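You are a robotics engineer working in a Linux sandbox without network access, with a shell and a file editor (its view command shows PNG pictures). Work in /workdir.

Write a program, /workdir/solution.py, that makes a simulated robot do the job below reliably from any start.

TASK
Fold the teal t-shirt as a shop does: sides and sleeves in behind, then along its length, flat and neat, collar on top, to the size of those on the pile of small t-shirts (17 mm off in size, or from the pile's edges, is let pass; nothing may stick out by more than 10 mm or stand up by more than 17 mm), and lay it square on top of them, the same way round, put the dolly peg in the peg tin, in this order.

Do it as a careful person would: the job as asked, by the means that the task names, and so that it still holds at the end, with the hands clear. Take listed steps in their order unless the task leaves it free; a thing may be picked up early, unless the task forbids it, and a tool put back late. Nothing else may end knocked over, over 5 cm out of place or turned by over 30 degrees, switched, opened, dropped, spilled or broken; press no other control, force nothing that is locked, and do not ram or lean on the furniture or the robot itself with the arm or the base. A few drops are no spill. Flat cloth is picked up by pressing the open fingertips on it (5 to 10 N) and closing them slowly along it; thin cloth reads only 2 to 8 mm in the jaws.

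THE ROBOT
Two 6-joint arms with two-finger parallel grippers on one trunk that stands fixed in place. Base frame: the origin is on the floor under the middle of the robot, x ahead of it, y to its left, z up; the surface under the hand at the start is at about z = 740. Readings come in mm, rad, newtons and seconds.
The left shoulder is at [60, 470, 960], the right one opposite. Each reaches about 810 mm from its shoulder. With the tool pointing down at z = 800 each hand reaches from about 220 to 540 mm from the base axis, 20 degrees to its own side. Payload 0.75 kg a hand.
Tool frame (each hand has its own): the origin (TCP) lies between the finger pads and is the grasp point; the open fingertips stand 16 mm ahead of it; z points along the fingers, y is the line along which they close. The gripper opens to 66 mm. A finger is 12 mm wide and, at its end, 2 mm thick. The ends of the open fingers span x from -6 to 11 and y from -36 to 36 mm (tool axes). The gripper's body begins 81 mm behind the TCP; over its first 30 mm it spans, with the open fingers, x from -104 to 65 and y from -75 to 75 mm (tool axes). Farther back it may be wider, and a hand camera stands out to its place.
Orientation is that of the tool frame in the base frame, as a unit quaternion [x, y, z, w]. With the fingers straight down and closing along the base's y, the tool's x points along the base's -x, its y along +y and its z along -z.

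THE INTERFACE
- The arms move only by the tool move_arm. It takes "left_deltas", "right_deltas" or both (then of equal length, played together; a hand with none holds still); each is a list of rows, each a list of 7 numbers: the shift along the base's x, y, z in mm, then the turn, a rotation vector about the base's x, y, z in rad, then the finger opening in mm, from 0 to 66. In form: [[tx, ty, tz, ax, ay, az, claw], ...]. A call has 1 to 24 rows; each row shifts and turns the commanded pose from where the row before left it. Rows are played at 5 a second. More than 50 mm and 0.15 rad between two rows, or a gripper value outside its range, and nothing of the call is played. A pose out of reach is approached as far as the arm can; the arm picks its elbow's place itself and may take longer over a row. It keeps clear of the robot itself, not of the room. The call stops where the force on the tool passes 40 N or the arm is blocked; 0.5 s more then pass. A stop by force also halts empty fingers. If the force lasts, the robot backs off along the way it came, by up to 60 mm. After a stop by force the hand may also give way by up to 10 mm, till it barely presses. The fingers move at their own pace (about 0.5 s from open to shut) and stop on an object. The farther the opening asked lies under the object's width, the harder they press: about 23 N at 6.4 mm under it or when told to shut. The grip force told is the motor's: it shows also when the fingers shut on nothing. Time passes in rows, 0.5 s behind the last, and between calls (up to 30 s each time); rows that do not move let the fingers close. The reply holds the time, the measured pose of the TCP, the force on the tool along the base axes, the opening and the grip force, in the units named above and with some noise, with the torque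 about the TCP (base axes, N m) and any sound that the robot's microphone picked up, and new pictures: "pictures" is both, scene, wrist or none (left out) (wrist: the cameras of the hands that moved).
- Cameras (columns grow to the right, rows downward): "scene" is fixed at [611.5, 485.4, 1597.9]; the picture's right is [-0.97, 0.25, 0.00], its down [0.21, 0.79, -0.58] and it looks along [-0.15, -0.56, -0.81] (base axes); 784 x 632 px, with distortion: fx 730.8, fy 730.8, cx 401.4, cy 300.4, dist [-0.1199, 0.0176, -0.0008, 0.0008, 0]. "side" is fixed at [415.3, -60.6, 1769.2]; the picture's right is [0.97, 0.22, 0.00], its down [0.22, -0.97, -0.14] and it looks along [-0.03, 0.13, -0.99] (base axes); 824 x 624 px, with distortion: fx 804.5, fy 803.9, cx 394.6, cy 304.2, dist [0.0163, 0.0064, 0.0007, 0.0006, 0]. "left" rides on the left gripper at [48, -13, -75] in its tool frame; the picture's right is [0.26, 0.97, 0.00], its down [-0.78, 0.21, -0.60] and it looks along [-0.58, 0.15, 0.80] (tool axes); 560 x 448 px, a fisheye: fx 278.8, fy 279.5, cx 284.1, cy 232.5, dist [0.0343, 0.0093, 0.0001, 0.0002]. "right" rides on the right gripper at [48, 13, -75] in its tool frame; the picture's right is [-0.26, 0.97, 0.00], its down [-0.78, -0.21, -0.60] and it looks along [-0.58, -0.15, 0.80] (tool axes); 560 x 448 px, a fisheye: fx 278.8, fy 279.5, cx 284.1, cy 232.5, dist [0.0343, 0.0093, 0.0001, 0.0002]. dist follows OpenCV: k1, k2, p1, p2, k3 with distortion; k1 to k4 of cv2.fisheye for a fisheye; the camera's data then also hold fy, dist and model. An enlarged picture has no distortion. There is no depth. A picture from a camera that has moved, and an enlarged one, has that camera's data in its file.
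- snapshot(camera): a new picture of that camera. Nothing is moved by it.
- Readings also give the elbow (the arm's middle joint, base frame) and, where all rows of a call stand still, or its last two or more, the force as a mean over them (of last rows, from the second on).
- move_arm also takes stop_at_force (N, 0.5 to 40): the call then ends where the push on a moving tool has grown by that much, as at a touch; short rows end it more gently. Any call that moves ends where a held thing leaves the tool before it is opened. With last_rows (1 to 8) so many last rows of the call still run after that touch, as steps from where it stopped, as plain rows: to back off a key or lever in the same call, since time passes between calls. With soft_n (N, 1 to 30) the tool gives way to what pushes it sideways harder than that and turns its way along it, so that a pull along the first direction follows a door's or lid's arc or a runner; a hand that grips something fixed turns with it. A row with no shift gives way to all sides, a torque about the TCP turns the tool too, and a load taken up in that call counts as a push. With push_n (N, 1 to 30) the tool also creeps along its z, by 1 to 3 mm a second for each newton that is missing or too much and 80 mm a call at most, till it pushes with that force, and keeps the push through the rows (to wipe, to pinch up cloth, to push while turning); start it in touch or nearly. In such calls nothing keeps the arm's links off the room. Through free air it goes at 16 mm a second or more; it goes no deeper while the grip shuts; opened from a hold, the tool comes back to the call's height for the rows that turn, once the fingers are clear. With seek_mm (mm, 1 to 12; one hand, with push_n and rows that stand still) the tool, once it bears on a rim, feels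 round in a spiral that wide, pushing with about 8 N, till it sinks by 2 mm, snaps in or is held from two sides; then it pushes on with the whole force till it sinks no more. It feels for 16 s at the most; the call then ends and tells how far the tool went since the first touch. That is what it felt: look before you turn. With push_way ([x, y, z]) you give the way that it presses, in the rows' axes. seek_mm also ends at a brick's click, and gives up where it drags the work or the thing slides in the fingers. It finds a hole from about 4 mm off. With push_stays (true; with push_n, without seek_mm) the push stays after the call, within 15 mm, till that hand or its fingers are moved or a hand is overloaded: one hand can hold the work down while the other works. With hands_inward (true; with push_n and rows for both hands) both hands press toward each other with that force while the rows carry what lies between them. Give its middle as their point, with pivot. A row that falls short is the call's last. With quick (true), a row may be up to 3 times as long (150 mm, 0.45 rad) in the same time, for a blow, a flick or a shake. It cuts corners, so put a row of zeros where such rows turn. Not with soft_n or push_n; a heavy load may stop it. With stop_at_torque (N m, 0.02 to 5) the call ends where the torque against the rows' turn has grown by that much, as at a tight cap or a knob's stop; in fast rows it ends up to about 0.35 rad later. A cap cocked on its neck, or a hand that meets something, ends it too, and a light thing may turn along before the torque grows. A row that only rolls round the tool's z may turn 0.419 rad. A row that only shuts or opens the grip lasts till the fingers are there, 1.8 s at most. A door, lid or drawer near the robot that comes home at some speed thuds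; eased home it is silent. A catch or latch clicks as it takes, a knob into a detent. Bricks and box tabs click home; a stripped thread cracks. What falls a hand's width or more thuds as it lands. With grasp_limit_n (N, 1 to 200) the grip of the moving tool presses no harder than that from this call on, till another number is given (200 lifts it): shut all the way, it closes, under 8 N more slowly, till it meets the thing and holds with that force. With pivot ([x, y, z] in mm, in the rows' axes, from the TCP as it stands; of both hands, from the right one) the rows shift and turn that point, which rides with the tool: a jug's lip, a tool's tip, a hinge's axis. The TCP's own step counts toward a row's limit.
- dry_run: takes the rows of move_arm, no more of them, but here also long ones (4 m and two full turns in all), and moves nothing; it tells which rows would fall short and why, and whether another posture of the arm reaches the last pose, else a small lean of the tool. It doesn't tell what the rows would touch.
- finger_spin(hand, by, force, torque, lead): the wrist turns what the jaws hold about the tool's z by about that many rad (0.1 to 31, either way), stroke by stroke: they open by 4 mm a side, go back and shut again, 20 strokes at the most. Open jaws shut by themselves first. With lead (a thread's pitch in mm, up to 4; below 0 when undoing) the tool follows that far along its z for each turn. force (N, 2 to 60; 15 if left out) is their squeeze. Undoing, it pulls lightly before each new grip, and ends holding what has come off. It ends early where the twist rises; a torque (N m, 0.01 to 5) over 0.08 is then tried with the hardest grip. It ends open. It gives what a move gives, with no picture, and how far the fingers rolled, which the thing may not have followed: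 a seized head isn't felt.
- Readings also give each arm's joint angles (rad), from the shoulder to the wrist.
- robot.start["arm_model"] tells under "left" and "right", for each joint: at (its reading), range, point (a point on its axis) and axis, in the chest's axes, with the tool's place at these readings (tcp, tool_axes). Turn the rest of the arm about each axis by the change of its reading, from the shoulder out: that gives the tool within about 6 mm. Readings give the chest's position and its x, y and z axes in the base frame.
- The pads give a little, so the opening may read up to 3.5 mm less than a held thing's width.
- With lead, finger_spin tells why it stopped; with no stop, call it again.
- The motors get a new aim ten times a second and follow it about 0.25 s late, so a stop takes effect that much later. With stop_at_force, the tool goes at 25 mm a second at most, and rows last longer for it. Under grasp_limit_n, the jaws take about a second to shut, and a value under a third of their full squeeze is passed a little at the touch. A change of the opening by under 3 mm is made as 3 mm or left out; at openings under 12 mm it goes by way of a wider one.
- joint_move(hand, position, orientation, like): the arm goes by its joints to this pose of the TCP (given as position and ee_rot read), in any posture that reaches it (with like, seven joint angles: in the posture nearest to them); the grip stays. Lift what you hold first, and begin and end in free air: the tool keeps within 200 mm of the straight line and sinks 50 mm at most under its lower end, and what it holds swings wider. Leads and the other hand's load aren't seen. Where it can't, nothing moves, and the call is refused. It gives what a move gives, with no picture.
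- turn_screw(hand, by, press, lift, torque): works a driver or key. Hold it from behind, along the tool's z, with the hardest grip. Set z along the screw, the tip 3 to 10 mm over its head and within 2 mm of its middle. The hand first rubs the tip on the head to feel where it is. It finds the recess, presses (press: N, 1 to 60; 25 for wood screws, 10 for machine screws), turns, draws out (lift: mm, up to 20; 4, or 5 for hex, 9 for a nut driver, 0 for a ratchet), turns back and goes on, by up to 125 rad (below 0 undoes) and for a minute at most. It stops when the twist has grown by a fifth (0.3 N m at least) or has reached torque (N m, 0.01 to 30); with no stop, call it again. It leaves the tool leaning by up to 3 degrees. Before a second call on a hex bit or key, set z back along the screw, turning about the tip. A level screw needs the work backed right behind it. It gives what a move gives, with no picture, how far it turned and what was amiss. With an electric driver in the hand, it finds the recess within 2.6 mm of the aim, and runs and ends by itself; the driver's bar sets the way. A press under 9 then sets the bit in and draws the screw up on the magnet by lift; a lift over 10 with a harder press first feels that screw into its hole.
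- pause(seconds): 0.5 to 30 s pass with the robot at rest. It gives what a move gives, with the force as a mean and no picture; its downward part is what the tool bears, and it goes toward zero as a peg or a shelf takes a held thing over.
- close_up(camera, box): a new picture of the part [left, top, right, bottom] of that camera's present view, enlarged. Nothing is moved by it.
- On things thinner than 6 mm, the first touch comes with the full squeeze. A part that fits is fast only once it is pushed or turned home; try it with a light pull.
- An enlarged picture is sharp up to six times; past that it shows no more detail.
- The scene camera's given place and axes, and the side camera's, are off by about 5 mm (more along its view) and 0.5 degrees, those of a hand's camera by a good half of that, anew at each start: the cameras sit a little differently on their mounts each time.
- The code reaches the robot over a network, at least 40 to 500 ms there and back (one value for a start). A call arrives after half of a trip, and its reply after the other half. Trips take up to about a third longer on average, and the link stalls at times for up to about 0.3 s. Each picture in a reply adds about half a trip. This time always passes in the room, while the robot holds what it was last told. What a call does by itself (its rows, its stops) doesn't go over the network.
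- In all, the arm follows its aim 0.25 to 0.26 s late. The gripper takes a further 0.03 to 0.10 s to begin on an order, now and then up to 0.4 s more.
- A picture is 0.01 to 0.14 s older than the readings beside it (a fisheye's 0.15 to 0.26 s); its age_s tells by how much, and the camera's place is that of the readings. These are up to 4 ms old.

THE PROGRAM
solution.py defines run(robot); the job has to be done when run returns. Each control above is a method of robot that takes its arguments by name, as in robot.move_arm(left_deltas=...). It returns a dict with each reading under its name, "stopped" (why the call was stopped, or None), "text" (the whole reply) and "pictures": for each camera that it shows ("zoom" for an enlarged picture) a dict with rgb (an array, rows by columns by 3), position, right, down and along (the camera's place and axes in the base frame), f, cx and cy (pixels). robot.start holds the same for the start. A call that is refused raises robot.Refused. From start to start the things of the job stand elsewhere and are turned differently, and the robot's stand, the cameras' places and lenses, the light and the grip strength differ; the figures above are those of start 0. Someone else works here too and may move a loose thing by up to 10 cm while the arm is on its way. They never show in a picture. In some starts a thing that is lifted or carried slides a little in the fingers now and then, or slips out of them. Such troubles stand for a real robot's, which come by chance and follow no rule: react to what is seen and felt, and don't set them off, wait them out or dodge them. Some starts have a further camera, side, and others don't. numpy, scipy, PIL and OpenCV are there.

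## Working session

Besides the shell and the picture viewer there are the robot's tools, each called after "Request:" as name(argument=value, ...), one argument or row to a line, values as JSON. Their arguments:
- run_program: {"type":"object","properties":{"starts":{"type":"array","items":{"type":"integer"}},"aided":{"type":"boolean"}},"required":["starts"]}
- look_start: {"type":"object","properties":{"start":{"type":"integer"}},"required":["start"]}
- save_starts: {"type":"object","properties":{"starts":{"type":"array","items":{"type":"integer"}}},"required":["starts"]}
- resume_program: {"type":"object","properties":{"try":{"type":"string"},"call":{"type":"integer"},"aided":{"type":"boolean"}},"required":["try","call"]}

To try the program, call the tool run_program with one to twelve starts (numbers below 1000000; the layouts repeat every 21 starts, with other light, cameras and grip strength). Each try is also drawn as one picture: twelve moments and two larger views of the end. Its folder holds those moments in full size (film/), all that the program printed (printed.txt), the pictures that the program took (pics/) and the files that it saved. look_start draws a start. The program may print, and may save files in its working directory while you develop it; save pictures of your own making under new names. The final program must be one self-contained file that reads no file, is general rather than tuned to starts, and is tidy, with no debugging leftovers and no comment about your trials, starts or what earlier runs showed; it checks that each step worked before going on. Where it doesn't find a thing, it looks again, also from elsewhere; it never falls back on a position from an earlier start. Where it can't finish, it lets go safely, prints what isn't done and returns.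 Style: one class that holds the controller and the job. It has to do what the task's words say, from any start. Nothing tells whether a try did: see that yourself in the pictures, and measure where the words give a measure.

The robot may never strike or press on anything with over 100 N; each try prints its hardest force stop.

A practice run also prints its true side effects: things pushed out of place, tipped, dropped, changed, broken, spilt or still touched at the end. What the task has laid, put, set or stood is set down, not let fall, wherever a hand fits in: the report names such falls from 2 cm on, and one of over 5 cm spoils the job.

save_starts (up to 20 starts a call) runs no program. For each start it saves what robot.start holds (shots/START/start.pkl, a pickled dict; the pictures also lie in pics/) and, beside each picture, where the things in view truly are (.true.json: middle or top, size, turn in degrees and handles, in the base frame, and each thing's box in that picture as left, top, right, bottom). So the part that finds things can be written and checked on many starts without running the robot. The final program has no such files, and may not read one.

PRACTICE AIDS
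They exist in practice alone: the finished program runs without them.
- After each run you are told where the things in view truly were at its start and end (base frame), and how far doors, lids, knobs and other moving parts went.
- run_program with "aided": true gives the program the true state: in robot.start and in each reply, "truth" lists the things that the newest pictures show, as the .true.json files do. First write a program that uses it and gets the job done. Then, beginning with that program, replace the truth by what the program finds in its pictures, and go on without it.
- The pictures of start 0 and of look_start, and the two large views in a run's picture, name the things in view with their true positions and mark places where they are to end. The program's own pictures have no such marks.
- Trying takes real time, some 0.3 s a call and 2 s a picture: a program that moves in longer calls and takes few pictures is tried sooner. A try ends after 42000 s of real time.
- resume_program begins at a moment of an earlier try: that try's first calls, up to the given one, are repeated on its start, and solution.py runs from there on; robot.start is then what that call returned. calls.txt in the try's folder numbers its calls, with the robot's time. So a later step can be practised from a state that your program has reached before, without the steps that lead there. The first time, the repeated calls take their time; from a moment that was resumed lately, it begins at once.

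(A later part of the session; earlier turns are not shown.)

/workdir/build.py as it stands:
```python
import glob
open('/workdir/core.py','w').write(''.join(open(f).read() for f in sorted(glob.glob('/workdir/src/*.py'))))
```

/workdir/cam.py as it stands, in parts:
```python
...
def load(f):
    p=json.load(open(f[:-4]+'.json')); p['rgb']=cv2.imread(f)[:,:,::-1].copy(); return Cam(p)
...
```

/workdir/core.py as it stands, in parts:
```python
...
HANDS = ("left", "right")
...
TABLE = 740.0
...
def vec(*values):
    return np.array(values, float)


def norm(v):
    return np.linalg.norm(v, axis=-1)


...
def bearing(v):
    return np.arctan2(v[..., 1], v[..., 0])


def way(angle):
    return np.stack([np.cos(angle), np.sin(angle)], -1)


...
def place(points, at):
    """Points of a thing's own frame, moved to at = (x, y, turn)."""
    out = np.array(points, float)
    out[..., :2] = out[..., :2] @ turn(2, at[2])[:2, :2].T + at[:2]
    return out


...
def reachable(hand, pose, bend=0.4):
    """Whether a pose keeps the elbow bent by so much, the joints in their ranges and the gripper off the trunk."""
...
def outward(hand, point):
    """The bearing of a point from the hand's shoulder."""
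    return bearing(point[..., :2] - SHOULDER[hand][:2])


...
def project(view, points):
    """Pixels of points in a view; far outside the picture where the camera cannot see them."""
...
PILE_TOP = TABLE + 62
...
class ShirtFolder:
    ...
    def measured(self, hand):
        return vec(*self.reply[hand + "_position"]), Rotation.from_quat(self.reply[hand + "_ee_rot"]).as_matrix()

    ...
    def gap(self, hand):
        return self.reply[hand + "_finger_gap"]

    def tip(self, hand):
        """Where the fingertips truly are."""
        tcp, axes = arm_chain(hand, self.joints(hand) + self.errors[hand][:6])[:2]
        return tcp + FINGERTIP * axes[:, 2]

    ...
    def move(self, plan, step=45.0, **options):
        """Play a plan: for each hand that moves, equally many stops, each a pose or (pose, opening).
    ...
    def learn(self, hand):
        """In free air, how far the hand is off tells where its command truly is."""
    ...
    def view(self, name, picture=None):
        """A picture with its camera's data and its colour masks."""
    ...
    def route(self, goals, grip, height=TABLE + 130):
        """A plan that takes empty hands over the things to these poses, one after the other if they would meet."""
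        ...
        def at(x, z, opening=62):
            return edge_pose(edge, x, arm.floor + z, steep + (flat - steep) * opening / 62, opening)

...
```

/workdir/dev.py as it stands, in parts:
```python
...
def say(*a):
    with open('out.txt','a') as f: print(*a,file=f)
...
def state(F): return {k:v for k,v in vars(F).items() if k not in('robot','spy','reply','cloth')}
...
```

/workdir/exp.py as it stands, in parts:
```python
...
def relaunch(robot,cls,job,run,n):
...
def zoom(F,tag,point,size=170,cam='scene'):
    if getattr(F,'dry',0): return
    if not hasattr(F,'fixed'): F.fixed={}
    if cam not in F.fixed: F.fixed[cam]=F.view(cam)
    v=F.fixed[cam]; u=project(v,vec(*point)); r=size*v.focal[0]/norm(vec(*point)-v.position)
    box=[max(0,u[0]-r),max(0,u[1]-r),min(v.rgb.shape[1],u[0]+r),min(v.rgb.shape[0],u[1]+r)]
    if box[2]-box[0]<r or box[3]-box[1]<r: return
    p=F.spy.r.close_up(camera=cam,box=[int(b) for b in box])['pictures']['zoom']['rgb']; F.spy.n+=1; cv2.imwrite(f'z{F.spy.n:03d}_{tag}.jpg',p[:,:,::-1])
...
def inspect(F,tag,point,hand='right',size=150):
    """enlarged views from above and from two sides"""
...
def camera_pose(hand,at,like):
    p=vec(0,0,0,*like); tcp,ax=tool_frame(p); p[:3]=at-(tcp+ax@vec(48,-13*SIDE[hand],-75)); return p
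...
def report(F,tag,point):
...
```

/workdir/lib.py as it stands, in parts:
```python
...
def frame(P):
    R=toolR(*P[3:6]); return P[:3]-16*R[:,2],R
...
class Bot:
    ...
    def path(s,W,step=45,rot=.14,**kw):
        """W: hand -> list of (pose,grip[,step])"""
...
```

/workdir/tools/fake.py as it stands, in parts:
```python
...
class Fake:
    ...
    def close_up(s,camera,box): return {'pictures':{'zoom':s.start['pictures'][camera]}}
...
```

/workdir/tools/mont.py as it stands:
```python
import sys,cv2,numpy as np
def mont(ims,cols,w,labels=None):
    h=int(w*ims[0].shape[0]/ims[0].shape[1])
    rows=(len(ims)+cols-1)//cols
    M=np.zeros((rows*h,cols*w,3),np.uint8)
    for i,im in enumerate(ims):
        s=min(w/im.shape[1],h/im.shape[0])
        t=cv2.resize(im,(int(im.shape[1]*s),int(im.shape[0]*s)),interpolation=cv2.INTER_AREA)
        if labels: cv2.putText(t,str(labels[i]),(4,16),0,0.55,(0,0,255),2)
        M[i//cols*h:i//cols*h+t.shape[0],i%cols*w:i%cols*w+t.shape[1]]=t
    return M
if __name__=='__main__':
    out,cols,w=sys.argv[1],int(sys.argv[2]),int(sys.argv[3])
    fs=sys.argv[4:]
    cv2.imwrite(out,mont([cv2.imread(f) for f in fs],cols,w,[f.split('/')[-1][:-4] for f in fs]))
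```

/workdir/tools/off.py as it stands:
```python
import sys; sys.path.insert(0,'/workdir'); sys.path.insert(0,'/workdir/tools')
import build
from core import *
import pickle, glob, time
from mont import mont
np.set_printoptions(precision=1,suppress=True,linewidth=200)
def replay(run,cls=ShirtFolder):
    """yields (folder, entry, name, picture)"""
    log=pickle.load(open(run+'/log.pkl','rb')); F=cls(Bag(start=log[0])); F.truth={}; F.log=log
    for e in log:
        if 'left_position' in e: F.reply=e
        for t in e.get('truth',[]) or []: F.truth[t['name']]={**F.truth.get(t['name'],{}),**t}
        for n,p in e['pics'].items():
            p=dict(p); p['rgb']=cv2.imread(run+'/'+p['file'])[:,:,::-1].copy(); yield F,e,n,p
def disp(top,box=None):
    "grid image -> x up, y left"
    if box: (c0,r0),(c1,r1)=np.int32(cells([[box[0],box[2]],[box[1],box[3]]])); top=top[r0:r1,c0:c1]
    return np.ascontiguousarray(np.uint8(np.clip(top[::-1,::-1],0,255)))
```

View /workdir/view/z1.png

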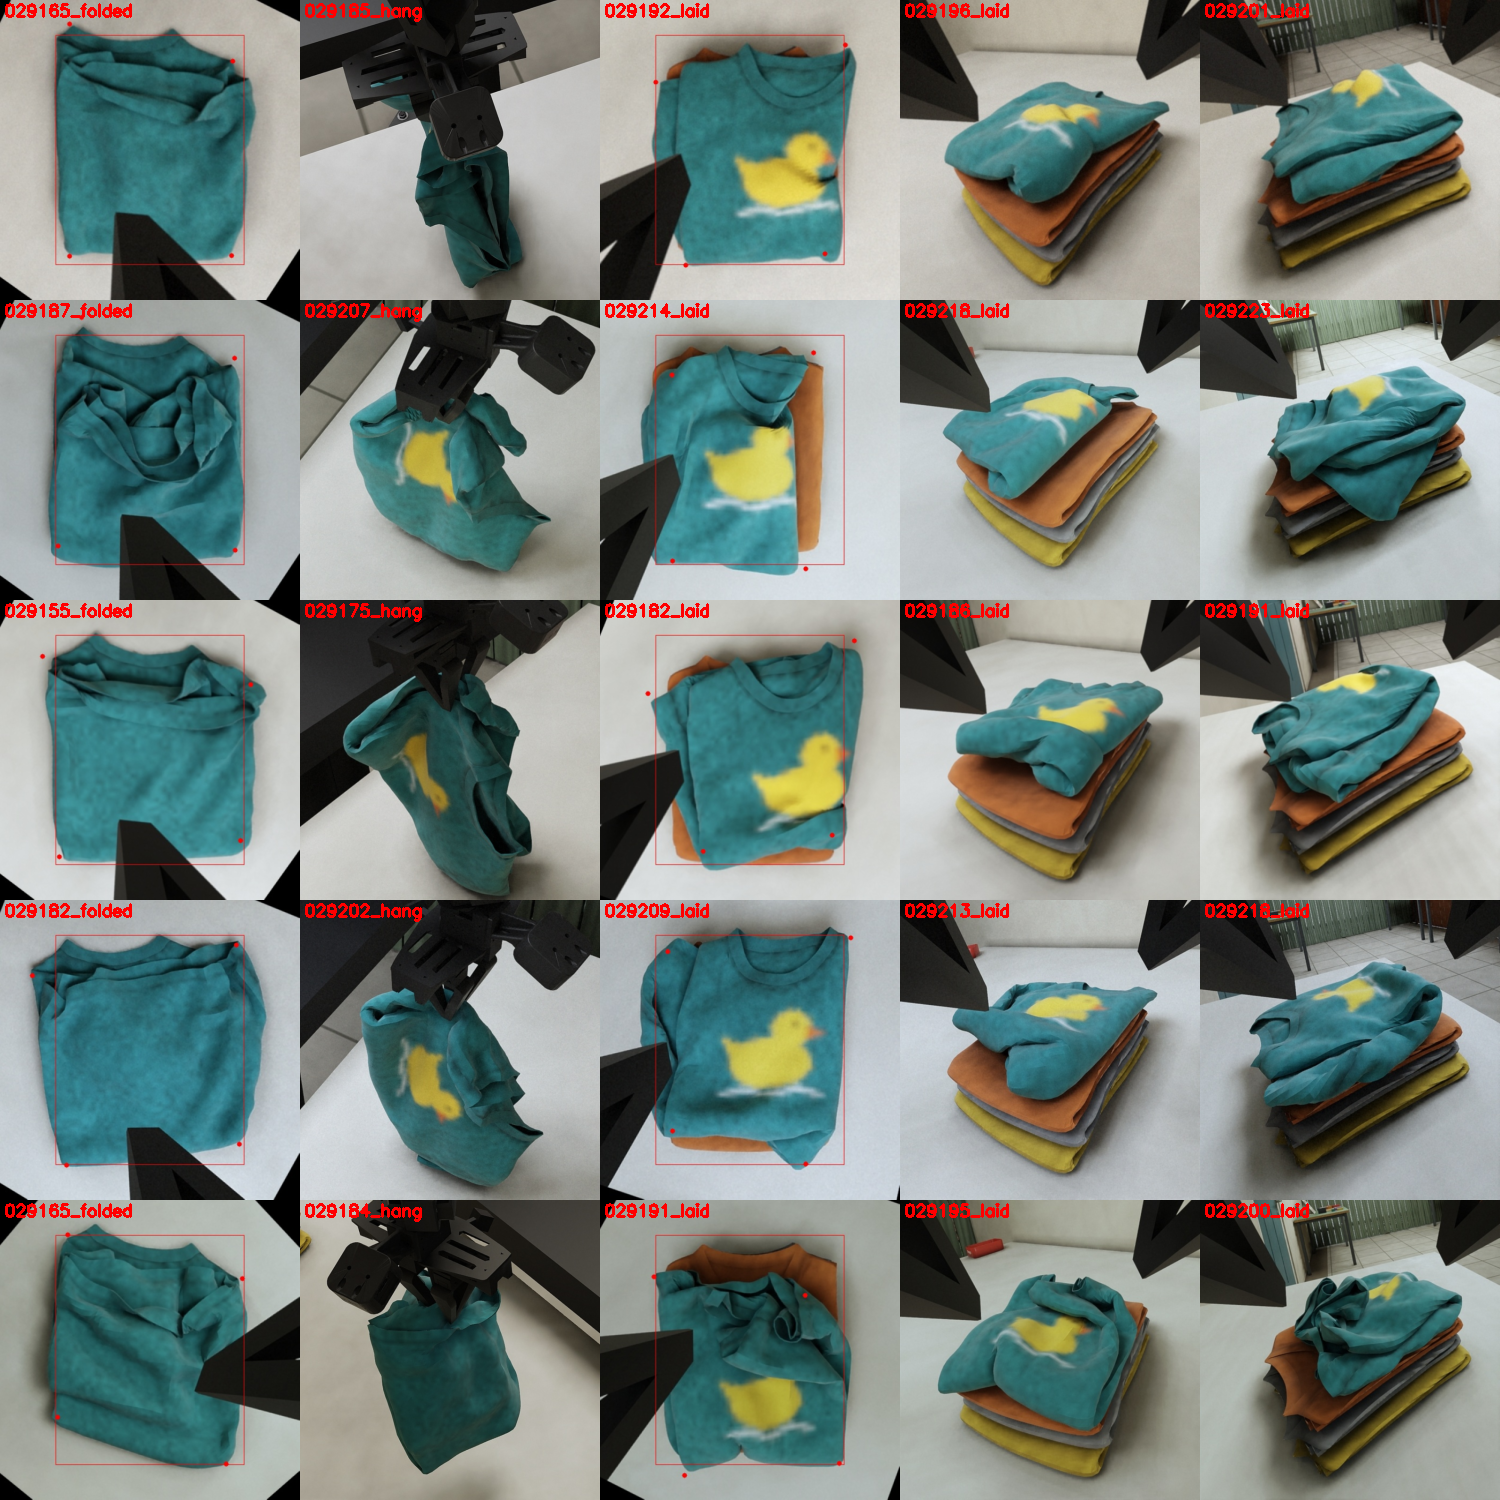

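```bash
cd /workdir && grep '^SQ\|PILE' runs/029_start89/out.txt | cut -c1-150; cat > xf.py <<'E'
"""transfer experiments"""
from exp import *
H='right'
def setup(F,at,length,width,pile):
    F.pk=Bag(at=vec(*at),L=length,W=width); F.pile=F.things['pile']=vec(*pile); F.P=vec(*pile[:2],815); F.frame=F.pk.at
def watch(F,point,frm):
    d=vec(*point)-vec(*frm)
    for t in np.arange(.9,-.1,-.1):
        p=camera_pose('left',vec(*frm),(bearing(d),min(t,np.arctan2(norm(d[:2]),-d[2])-.4),0))
        if reachable('left',p,.45): F.move(F.route({'left':p},66)); return
    say('NO WATCH')
def lz(F,tag,point,size=150):
    if getattr(F,'dry',0): return
    tcp,ax=F.measured('left')
    if getattr(F,'lv',None) is None or norm(F.lv[0]-tcp)>2: F.lv=tcp,F.view('left')
    v=F.lv[1]; u=project(v,vec(*point)); r=size*v.focal[0]/norm(vec(*point)-v.position); box=np.clip([u[0]-r,u[1]-r,u[0]+r,u[1]+r],0,[560,448,560,448])
    if min(box[2:]-box[:2])<20: return say('OFF',tag)
    im=F.spy.close_up(camera='left',box=[int(b) for b in box])['pictures']['zoom']['rgb']; cv2.imwrite(f'z{F.spy.n:03d}_{tag}.jpg',im[:,:,::-1]); note(F,tag)
def note(F,tag):
    t=F.spy.truth.get('teal t-shirt')
    if t: say('NOTE',tag,'com-tip',(t['centre']-F.tip(H)).round(),'neck-tip',(t['neck']-F.tip(H)).round(),'gap',F.gap(H))
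def EP(frame,x,y,z,t,o=0,roll=np.pi/2):
    return vec(*place(vec(x+np.cos(t)*o/2,y,z+np.sin(t)*o/2),frame),frame[2],t,roll)
def lean(frame,x,y,z,t,bend=.45,roll=np.pi/2):
    for l in sorted(np.arange(-1.5,1.51,.05),key=lambda l:abs(l-t)):
        p=EP(frame,x,y,z,l,0,roll)
        if reachable(H,p,bend): return p
    say('UNREACHABLE',x,y,z,t); return EP(frame,x,y,z,t,0,roll)
def near(p):
    p=p.copy()
    for _ in range(40):
        if reachable(H,p,.6): break
        p[:2]-=6*way(outward(H,p))
    return p
def go(F,p,grip): F.move(F.route({H:p},grip)); F.learn(H)
def feel(F,take,y,roll=np.pi/2):
    a=F.arms[H]; go(F,EP(take,-15,y,a.floor+25,.95,62,roll),62)
    F.move({H:[EP(take,-15,y,a.floor-4,.95,62,roll)]},step=12); a.floor=np.clip(F.tip(H)[2]-31*np.sin(.95),TABLE-2,TABLE+10); return a.floor
def shut(F,take,S,fl,roll=np.pi/2,adv=12):
    F.move({H:[(EP(take,S-adv*g/62,0,fl+2.5,.82+.13*g/62,g,roll),g) for g in(46,32,18,0,0)]},step=15)
E
cat > solution.py <<'E'
import sys; sys.path.insert(0,'/workdir')
from xf import *
def job(F):
    setup(F,(482.5,-17.5,0),227,181,(518,-666,np.radians(21)))
    S,al=42,10; k=F.pk; drop=k.W-1.15*S
    take=vec(*place(vec(al,-k.W/2),k.at),k.at[2]+np.pi/2); put=vec(*place(vec(al,drop-k.W/2),F.pile),F.pile[2]+np.pi/2)
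    fl=feel(F,take,85); C=vec(*take[:2],770)
    F.move({H:[EP(take,x,y,fl+z,.95,62) for x,y,z in((-15,85,3),(6,85,1.5),(S-8,0,2))]},step=12); zoom(F,'under',C,130)
    shut(F,take,S,fl,adv=8); zoom(F,'shut',C,130)
    F.move({H:[near(EP(take,S+x,0,fl+z,t)) for x,z,t in((4,22,.45),(18,50,.1),(45,85,0))]},step=30); zoom(F,'half',C+vec(0,60,30),150)
    F.move({H:[near(EP(take,S+x,0,fl+z,t)) for x,z,t in((80,drop+10,0),(60,drop+110,0))]},step=35); zoom(F,'hang',F.tip(H)-vec(0,0,50),150)
    F.move({H:[lean(put,-drop-45,0,PILE_TOP+drop+45,0,.6)]},step=40); zoom(F,'over',F.tip(H)-vec(0,0,70),170)
    F.move({H:[lean(put,x,0,PILE_TOP+z,-t) for x,z,t in((-drop-25,drop+10,.5),(-drop+25,drop-20,1.0),(-.45*drop,.62*drop,1.25))]},step=30); zoom(F,'mid',F.P+vec(0,0,30),170)
    F.move({H:[lean(put,x,0,PILE_TOP+z,-t) for x,z,t in((-10,42,1.25),(14,16,1.25),(0,10,1.25))]},step=25)
    F.move({H:[(None,24),lean(put,S+16,0,PILE_TOP+24,-1.25,.3),lean(put,S+20,0,PILE_TOP+100,-1.25,.3)]},step=25)
    report(F,'laid',F.P); inspect(F,'laid',F.P)
def run(robot): relaunch(robot,X,job,'029_start89',156)
E
cat > tools/dryx.py <<'E'
from fake import *
import solution,exp
st=pickle.load(open('/workdir/shots/0/start.pkl','rb'))
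os.makedirs('/tmp/fk',exist_ok=True); os.chdir('/tmp/fk'); open('out.txt','w')
orig=exp.relaunch
def rl(robot,cls,job,run,n):
    log=pickle.load(open('/workdir/runs/'+run+'/log.pkl','rb')); e=next(x for x in log[::-1] if x['n']<=n); last=next(x for x in log[::-1] if x['n']<=n and 'left_position' in x)
    robot.state.update({k:v for k,v in last.items() if k.startswith(('left','right'))}); robot.cmd={h:list(e['arms'][h].command) for h in HANDS}
    def j(F):
        for e in log:
            for t in e.get('truth') or []: F.spy.truth[t['name']]=t
        job(F)
    orig(robot,cls,j,run,n)
solution.relaunch=rl
solution.run(Fake(st)); print(''.join(l[:140].rstrip()+'\n' for l in open('out.txt') if len(sys.argv)>1 or not l.startswith(('#','REPORT','NOTE'))))
E
python tools/dryx.py v; python - <<'E'
import sys; sys.path.insert(0,'/workdir/tools')
from off import *
import os
for s in (89,91,90):
  for F,e,n,p in replay(f'runs/029_start{s}'):
    if n=='scene':
        v=F.view(n,p); print(s,v.position,v.rgb.shape,project(v,vec(*F.log[-1]['things']['pile'][:2],850))); break
E
```

```text
SQ [245.5 -24.2] 4.9 [ -1.  -91.2] [428.3  90.8] size [429.2 182. ] width 177.6
SQ [484.  -20.4] 2.6 [-113.1  -92.7] [114.3  92.1] size [227.4 184.9] width 181.0
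PILE [ 519.4 -667. ] 22.1 [([518.0, -666.0], 21), ([529.0, -666.0], 22), ([521.0, -662.0], 20)]
JOINT right [ 451.9 -648.3  965.3] [-0.6 -1.4  2.2  2.3  0.3 -2.4] [-0.5 -1.5  2.1  1.5  0.1 -1.5]
JOINT right [ 460.2 -640.5  971.6] [-0.5 -1.5  2.1  1.5  0.1 -1.5] [-0.4 -1.5  2.  -0.   0.2  0.1]
JOINT right [ 459.3 -630.6  958.5] [-0.4 -1.5  2.  -0.   0.2  0.1] [-0.3 -1.5  2.1 -1.5  0.1  1.6]
JOINT right [ 458.4 -620.7  945.3] [-0.3 -1.5  2.1 -1.5  0.1  1.6] [-0.2 -1.4  2.2 -2.3  0.3  2.5]
#157 run/job t=5.3 real=0 r:[ 409. -107.  781.] t0.9 e=[ 2. -2. -8.] Fz=3 g=62.0
#158 run/job t=6.4 real=0 r:[ 408. -107.  753.] t0.9 e=[ 1. -2. -7.] Fz=3 g=62.0
#159 run/job t=9.1 real=0 r:[491. -58. 756.] t0.9 e=[ -2.  -2. -10.] Fz=3 g=62.0
#162 run/job t=10.6 real=0 r:[490. -66. 741.] t0.8 e=[-3.  0.  0.] Fz=16 g=3
#164 run/job t=12.9 real=0 r:[457. -55. 840.] t0.0 e=[ 2.  4. 17.] Fz=3 g=3
#166 run/job t=14.6 real=0 r:[421. -87. 997.] t0.0 e=[ 2. -2. 16.] Fz=3 g=3
#168 run/job t=18.9 real=0 r:[ 576. -791.  970.] t-0.4 e=[ -0.  -2. -10.] Fz=3 g=3
#169 run/job t=21.0 real=0 r:[ 530. -677.  875.] t-1.2 e=[-4.  2. -9.] Fz=3 g=3
#171 run/job t=22.7 real=0 r:[ 511. -624.  805.] t-1.2 e=[-1. -1. -7.] Fz=3 g=3
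#172 run/job t=24.8 real=0 r:[ 488. -564.  909.] t-1.2 e=[-2.  1.  7.] Fz=3 g=24.0
#173 look_from/travel t=29.9 real=0 r:[ 503. -628. 1003.] t0.5 e=[-11.  51. -89.] Fz=3 g=66.0
#174 look_from/travel t=35.0 real=0 r:[ 511. -676. 1099.] t0.5 e=[-3.  3.  7.] Fz=3 g=66.0
REPORT laid com [ 2. -3.] neck [101. -11.] [[-91, -74], [107, -105], [89, 77], [-111, 58]] z 14.0 39.0 slab [518.0, -666.0] -69.0
#177 look_from/travel t=40.3 real=0 r:[ 456. -750. 1009.] t0.8 e=[59. 67. 70.] Fz=3 g=66.0
#178 look_from/travel t=45.6 real=0 r:[ 395. -819.  931.] t0.8 e=[-2. -2. -8.] Fz=3 g=66.0
JOINT right [ 451.9 -648.3  965.3] [-0.6 -1.4  2.2  2.3  0.3 -2.4] [-0.5 -1.5  2.1  1.5  0.1 -1.5]
JOINT right [ 460.2 -640.5  971.6] [-0.5 -1.5  2.1  1.5  0.1 -1.5] [-0.4 -1.5  2.  -0.   0.2  0.1]
#181 look_from/travel t=48.9 real=0 r:[ 475. -646.  953.] t0.8 e=[ -68. -172.   14.] Fz=3 g=66.0
JOINT right [ 459.3 -630.6  958.5] [-0.4 -1.5  2.  -0.   0.2  0.1] [-0.3 -1.5  2.1 -1.5  0.1  1.6]
JOINT right [ 458.4 -620.7  945.3] [-0.3 -1.5  2.1 -1.5  0.1  1.6] [-0.2 -1.4  2.2 -2.3  0.3  2.5]
#182 look_from/travel t=52.2 real=0 r:[ 544. -471.  932.] t0.8 e=[ 0.  3. -7.] Fz=3 g=66.0

89 [ 784.3  457.2 1359.5] (632, 784, 3) [ 40.8 179.3]
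91 [ 696.1  507.5 1576.4] (632, 784, 3) [118.9  89.8]
90 [ 557.2 -866.3 1771.8] (632, 784, 3) [428.2 641.8]
```

```bash
cd /workdir && ls && cat solution.py && cat xf.py
```

```text
__pycache__
a.png
b.png
build.py
cam.py
core.py
dev.py
exp.py
layouts.pkl
lib.py
pics
runs
shots
solution.py
src
src_old13
src_old27
src_old28
start0
tools
view
xf.py
import sys; sys.path.insert(0,'/workdir')
from xf import *
def job(F):
    setup(F,(482.5,-17.5,0),227,181,(518,-666,np.radians(21)))
    S,al=42,10; k=F.pk; drop=k.W-1.15*S
    take=vec(*place(vec(al,-k.W/2),k.at),k.at[2]+np.pi/2); put=vec(*place(vec(al,drop-k.W/2),F.pile),F.pile[2]+np.pi/2)
    fl=feel(F,take,85); C=vec(*take[:2],770)
    F.move({H:[EP(take,x,y,fl+z,.95,62) for x,y,z in((-15,85,3),(6,85,1.5),(S-8,0,2))]},step=12); zoom(F,'under',C,130)
    shut(F,take,S,fl,adv=8); zoom(F,'shut',C,130)
    F.move({H:[near(EP(take,S+x,0,fl+z,t)) for x,z,t in((4,22,.45),(18,50,.1),(45,85,0))]},step=30); zoom(F,'half',C+vec(0,60,30),150)
    F.move({H:[near(EP(take,S+x,0,fl+z,t)) for x,z,t in((80,drop+10,0),(60,drop+110,0))]},step=35); zoom(F,'hang',F.tip(H)-vec(0,0,50),150)
    F.move({H:[lean(put,-drop-45,0,PILE_TOP+drop+45,0,.6)]},step=40); zoom(F,'over',F.tip(H)-vec(0,0,70),170)
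    F.move({H:[lean(put,x,0,PILE_TOP+z,-t) for x,z,t in((-drop-25,drop+10,.5),(-drop+25,drop-20,1.0),(-.45*drop,.62*drop,1.25))]},step=30); zoom(F,'mid',F.P+vec(0,0,30),170)
    F.move({H:[lean(put,x,0,PILE_TOP+z,-t) for x,z,t in((-10,42,1.25),(14,16,1.25),(0,10,1.25))]},step=25)
    F.move({H:[(None,24),lean(put,S+16,0,PILE_TOP+24,-1.25,.3),lean(put,S+20,0,PILE_TOP+100,-1.25,.3)]},step=25)
    report(F,'laid',F.P); inspect(F,'laid',F.P)
def run(robot): relaunch(robot,X,job,'029_start89',156)
"""transfer experiments"""
from exp import *
H='right'
def setup(F,at,length,width,pile):
    F.pk=Bag(at=vec(*at),L=length,W=width); F.pile=F.things['pile']=vec(*pile); F.P=vec(*pile[:2],815); F.frame=F.pk.at
def watch(F,point,frm):
    d=vec(*point)-vec(*frm)
    for t in np.arange(.9,-.1,-.1):
        p=camera_pose('left',vec(*frm),(bearing(d),min(t,np.arctan2(norm(d[:2]),-d[2])-.4),0))
        if reachable('left',p,.45): F.move(F.route({'left':p},66)); return
    say('NO WATCH')
def lz(F,tag,point,size=150):
    if getattr(F,'dry',0): return
    tcp,ax=F.measured('left')
    if getattr(F,'lv',None) is None or norm(F.lv[0]-tcp)>2: F.lv=tcp,F.view('left')
    v=F.lv[1]; u=project(v,vec(*point)); r=size*v.focal[0]/norm(vec(*point)-v.position); box=np.clip([u[0]-r,u[1]-r,u[0]+r,u[1]+r],0,[560,448,560,448])
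    if min(box[2:]-box[:2])<20: return say('OFF',tag)
    im=F.spy.close_up(camera='left',box=[int(b) for b in box])['pictures']['zoom']['rgb']; cv2.imwrite(f'z{F.spy.n:03d}_{tag}.jpg',im[:,:,::-1]); note(F,tag)
def note(F,tag):
    t=F.spy.truth.get('teal t-shirt')
    if t: say('NOTE',tag,'com-tip',(t['centre']-F.tip(H)).round(),'neck-tip',(t['neck']-F.tip(H)).round(),'gap',F.gap(H))
def EP(frame,x,y,z,t,o=0,roll=np.pi/2):
    return vec(*place(vec(x+np.cos(t)*o/2,y,z+np.sin(t)*o/2),frame),frame[2],t,roll)
def lean(frame,x,y,z,t,bend=.45,roll=np.pi/2):
    for l in sorted(np.arange(-1.5,1.51,.05),key=lambda l:abs(l-t)):
        p=EP(frame,x,y,z,l,0,roll)
        if reachable(H,p,bend): return p
    say('UNREACHABLE',x,y,z,t); return EP(frame,x,y,z,t,0,roll)
def near(p):
    p=p.copy()
    for _ in range(40):
        if reachable(H,p,.6): break
        p[:2]-=6*way(outward(H,p))
    return p
def go(F,p,grip): F.move(F.route({H:p},grip)); F.learn(H)
def feel(F,take,y,roll=np.pi/2):
    a=F.arms[H]; go(F,EP(take,-15,y,a.floor+25,.95,62,roll),62)
    F.move({H:[EP(take,-15,y,a.floor-4,.95,62,roll)]},step=12); a.floor=np.clip(F.tip(H)[2]-31*np.sin(.95),TABLE-2,TABLE+10); return a.floor
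def shut(F,take,S,fl,roll=np.pi/2,adv=12):
    F.move({H:[(EP(take,S-adv*g/62,0,fl+2.5,.82+.13*g/62,g,roll),g) for g in(46,32,18,0,0)]},step=15)
```

```bash
cd /workdir && wc -l src/*.py && cat src/f_fold.py
```

```text
  212 src/a_geometry.py
  217 src/b_vision.py
   61 src/b_wshirt.py
  217 src/c_control.py
  247 src/d_things.py
  280 src/e_cloth.py
  163 src/f_fold.py
 1397 total
    # ---- Folding

    def fold_over(self, bites, shifts, landings, how):
        """Fold the cloth over: lead each bite in an arch to where its shift ends, and let it fall from just above."""
        height, opening, stroke = HOW[how]
        tracks = {}
        for hand, bite in bites.items():
            rise = 0.4 * norm(shifts[hand])
            tracks[hand] = [vec(*(bite.held + shifts[hand] * (1 - np.cos(a)) / 2), rise * np.sin(a) + landings[hand] * min(a / 1.5, 1))
                            for a in np.linspace(0, np.pi - np.arcsin(min(height / rise, 0.8)), 7)[1:]]
        if not self.lead(tracks, step=30):
            return False
        self.release({hand: stroke * unit(shifts[hand]) for hand in bites}, opening)
        return True

    def fold_side(self, at, hand, edge, landing):
        """Fold the side and the sleeve at this hand over the back, so that the fold comes to lie on the line edge."""
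        side, other, line = SIDE[hand], HANDS[hand == "left"], self.cloth.outline
        corner = norm(line - self.edge_bite(at, side * 1.9, (-50, 60)).point).argmin()
        bites = {hand: self.edge_bite(at, side * 1.7, (280, 292)),
                 other: self.bite(line[(corner - int(side * 10 / CELL)) % len(line)], at[2] + side * 1.7)}
        if not self.pinch(bites):
            return False
        shifts = {}
        for taker, bite in bites.items():
            x, y = unplace(bite.mapped, at)
            crease = edge(x) + side * (SIDE_CREASE - HOW["taper"] * (taker == other))
            shifts[taker] = 2 * (crease - y) * way(at[2] + np.pi / 2)
        return self.fold_over(bites, shifts, {hand: LOW + landing, other: LOW + 4}, "side")

    def fold_hem(self, strip):
        """Fold the hem up toward the collar, so that the length is that of the shirts on the pile."""
        bites = {hand: self.edge_bite(strip.at, SIDE[hand] * 2.36, (-50, 60), depth=17, opening=44, thickness=18) for hand in HANDS}
        if not self.pinch(bites):
            return False
        held = {hand: unplace(bite.mapped, strip.at) for hand, bite in bites.items()}
        crease, aside = strip.high[0] - FOLDED_LENGTH - HEM_CREASE, (held["left"] + held["right"])[1] / 2
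        shifts = {hand: place(vec(2 * (crease - x), HOW["apart"] * SIDE[hand] - aside), vec(0, 0, strip.at[2])) for hand, (x, _) in held.items()}
        return self.fold_over(bites, shifts, {hand: LOW + 16 for hand in HANDS}, "hem")

    def slide(self, at, goal):
        """Pull the folded shirt over the table to a place, by the corners of its fold."""
        bites = {hand: self.edge_bite(at, SIDE[hand] * 2.36, depth=15, opening=42, thickness=22) for hand in HANDS}
        if not self.pinch(bites):
            return False
        ends = {hand: place(unplace(self.tip(hand)[:2], at), goal) for hand in HANDS}
        if not self.lead({hand: [vec(*self.tip(hand)[:2], 12), vec(*ends[hand], 12)] for hand in HANDS}, goal[2] - at[2], 30):
            return False
        self.release({hand: vec(0, 0) for hand in HANDS})
        return True

    def checked(self, done, shape, at):
        """After a step, how the shirt lies against the shape that it should have now."""
        if not done:
            self.put_down()
        return lie(self.look_at_shirt(14 if shape is FOLDED else 9), shape, at)

    def fold(self, at):
        """Fold the spread shirt and bring it near. Returns how it lies then, or None if a fold went wrong."""
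        edge = np.poly1d([HALF_FOLDED])
        for hand, shape, landing in (("left", HALF_DONE, 6), ("right", STRIP, 14)):
            for _ in range(3):
                fit = self.checked(self.fold_side(at, hand, edge, landing), shape, at)
                if max(fit.low[1] * SIDE[hand], fit.high[1] * SIDE[hand]) < 190:
                    break
            if fit.overlap < 0.75:
                return None
            at = fit.at
            edge = side_edge(self.cloth, at, 1, 30, 380) - 2 * HALF_FOLDED
        for _ in range(3):
            strip = squared(self.cloth, at, 200, 380)
            fit = self.checked(self.fold_hem(strip), FOLDED, vec(*place(vec(strip.high[0] - 110, 0), strip.at), strip.at[2]))
            if fit.high[0] - fit.low[0] < 370:
                break
        goal = vec(490, -20, 0) if HOW["face"] < 2 else vec(440, -40, -np.pi / 2)
        for _ in range(4):
            if fit.overlap < 0.65:
                return None
            if norm(fit.at[:2] - goal[:2]) < 35:
                return squared(self.cloth, fit.at, -85, 65)
            done = self.slide(fit.at, goal)
            fit = self.checked(done, FOLDED, goal if done else fit.at)
        return None

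    # ---- The pile

    def look_at_pile(self):
        """The pile's place, its x toward the collars: the end with the darker neckline."""
        at = self.locate("pile", "right")
        view, z = self.view("right"), PILE_TOP - 9
        depth = depth_in(ndimage.binary_fill_holes(largest(from_above(view, view.masks.pile, z) > 0.5)))
        shade = from_above(view, view.masks.val, z)
        fits = [settle(depth, border(FOLDED), vec(*at[:2], wrap(at[2] + half))) for half in (0, np.pi)]
        self.things["pile"] = max(fits, key=lambda at: np.mean(
            sample(shade, place(NECKLINE - vec(18, 0), at)) - sample(shade, place(NECKLINE, at))))
        return self.things["pile"]

    def scoop(self, edge):
        """Slide the right hand's lower finger under an edge (a frame, x into the cloth) and grip all layers."""
        arm, (flat, steep), SCOOP = self.arms["right"], SCOOP_TILTS, HOW["scoop"]

        def at(x, z, opening=62):
            return edge_pose(edge, x, arm.floor + z, steep + (flat - steep) * opening / 62, opening)

        if not self.travel({"right": at(-15, 25)}, 62):
            return False
        self.move({"right": [at(-15, -4)]}, step=12)
        arm.floor = np.clip(self.tip("right")[2] - 31 * np.sin(flat), TABLE - 2, TABLE + 10)
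        if self.move({"right": [at(-15, 4), at(SCOOP - 12, 2.5)]}, step=8):
            self.move({"right": [(at(SCOOP - 12 * gap / 62, 2.5, gap), gap) for gap in (46, 32, 18, 0, 0, 0)]}, step=15)
        return self.holds(["right"])

    def stack(self, folded, pile):
        """Take the folded shirt by its right side, let it hang, and lay it on the pile, turned front up."""
        SCOOP, face, along = HOW["scoop"], HOW["face"], HOW["along"]
        across = folded.width if face < 2 else folded.high[0] - folded.low[0]
        middle, drop = (folded.low[0] + folded.high[0]) / 2, across - 1.2 * SCOOP
        take = vec(*place(vec(middle + along, 0) - across / 2 * way(face), folded.at), folded.at[2] + face)
        put = vec(*place(vec(along, 0) + (drop - across / 2) * way(np.pi - face), pile), pile[2] + np.pi - face)
        if not self.scoop(take):
            return False
        floor, high = self.arms["right"].floor, PILE_TOP + drop + 42
        lift = [edge_pose(take, SCOOP + x, z, tilt) for x, z, tilt in (
            (0, floor + 40, 0.7), (0.35 * drop, floor + 0.75 * drop, 0.25), (0.3 * drop, high, 0))]
        for pose in lift:
            pose[:2] -= next((back for back in np.outer(np.arange(0, 200, 6), way(outward("right", pose)))
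                              if reachable("right", pose - vec(*back, 0, 0, 0, 0), 0.6)), 0)

        def over(x, z, tilt, bend=0.45):
            poses = (edge_pose(put, -x, PILE_TOP + z, -lean) for lean in sorted(np.arange(-0.8, 1.5, 0.05), key=lambda t: abs(t - tilt)))
            return next((pose for pose in poses if reachable("right", pose, bend)), edge_pose(put, -x, PILE_TOP + z, -tilt))

        last = -over(-SCOOP, 25, 1.25)[4]
        lay = []
        for s in np.linspace(0, 1, 6):
            bulge = 2 * HOW["bulge"] * s * (1 - s) * drop
            lay.append(over((drop + HOW["drag"]) * (1 - s) - bulge - HOW["back"] * s, (drop + 3) * (1 - s) + bulge + 10 * s, last * min(1, 1.15 * s)))
        lay += [over(0, 10, last)] * bool(HOW["back"])
        if not (self.move({"right": lift}, step=HOW["step"]) and self.hook("hang")
                and self.move({"right": [over(drop + HOW["drag"] + 15, drop + 40, 0, 0.6)]}, step=HOW["step"]) and self.holds(["right"])
                and self.move({"right": lay}, step=30)):
            return False
        up, back = (1.2 * SCOOP + 12) * way(max(last, 0.9))
        self.move({"right": [(None, 24), over(-back, 10 + up, last, 0.3), over(-back, 80 + up, last, 0.3)]}, step=20)
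        return True

    def hook(self, tag):
        return True

    def look_on_pile(self):
        """Map the shirt where it lies on the pile."""
        point = vec(*self.things["pile"][:2], PILE_TOP)
        views = [self.look_at("right", point, 340, aside) for aside in (0, 0.8, -0.8)]
        self.cloth = cloth_map([view for view in views if view], PILE_TOP + 14)
        return self.cloth

    # ---- The job

    def choose_bench(self):
        """The place for the hem: between the arms, as near as the table and the trunk allow."""
        self.bench = next(at for at in (vec(x, 0, 0) for x in np.arange(268, 800, 4))
                          if sample(self.room, place([(0, 150), (0, -150)], at)).min() > 10)
```

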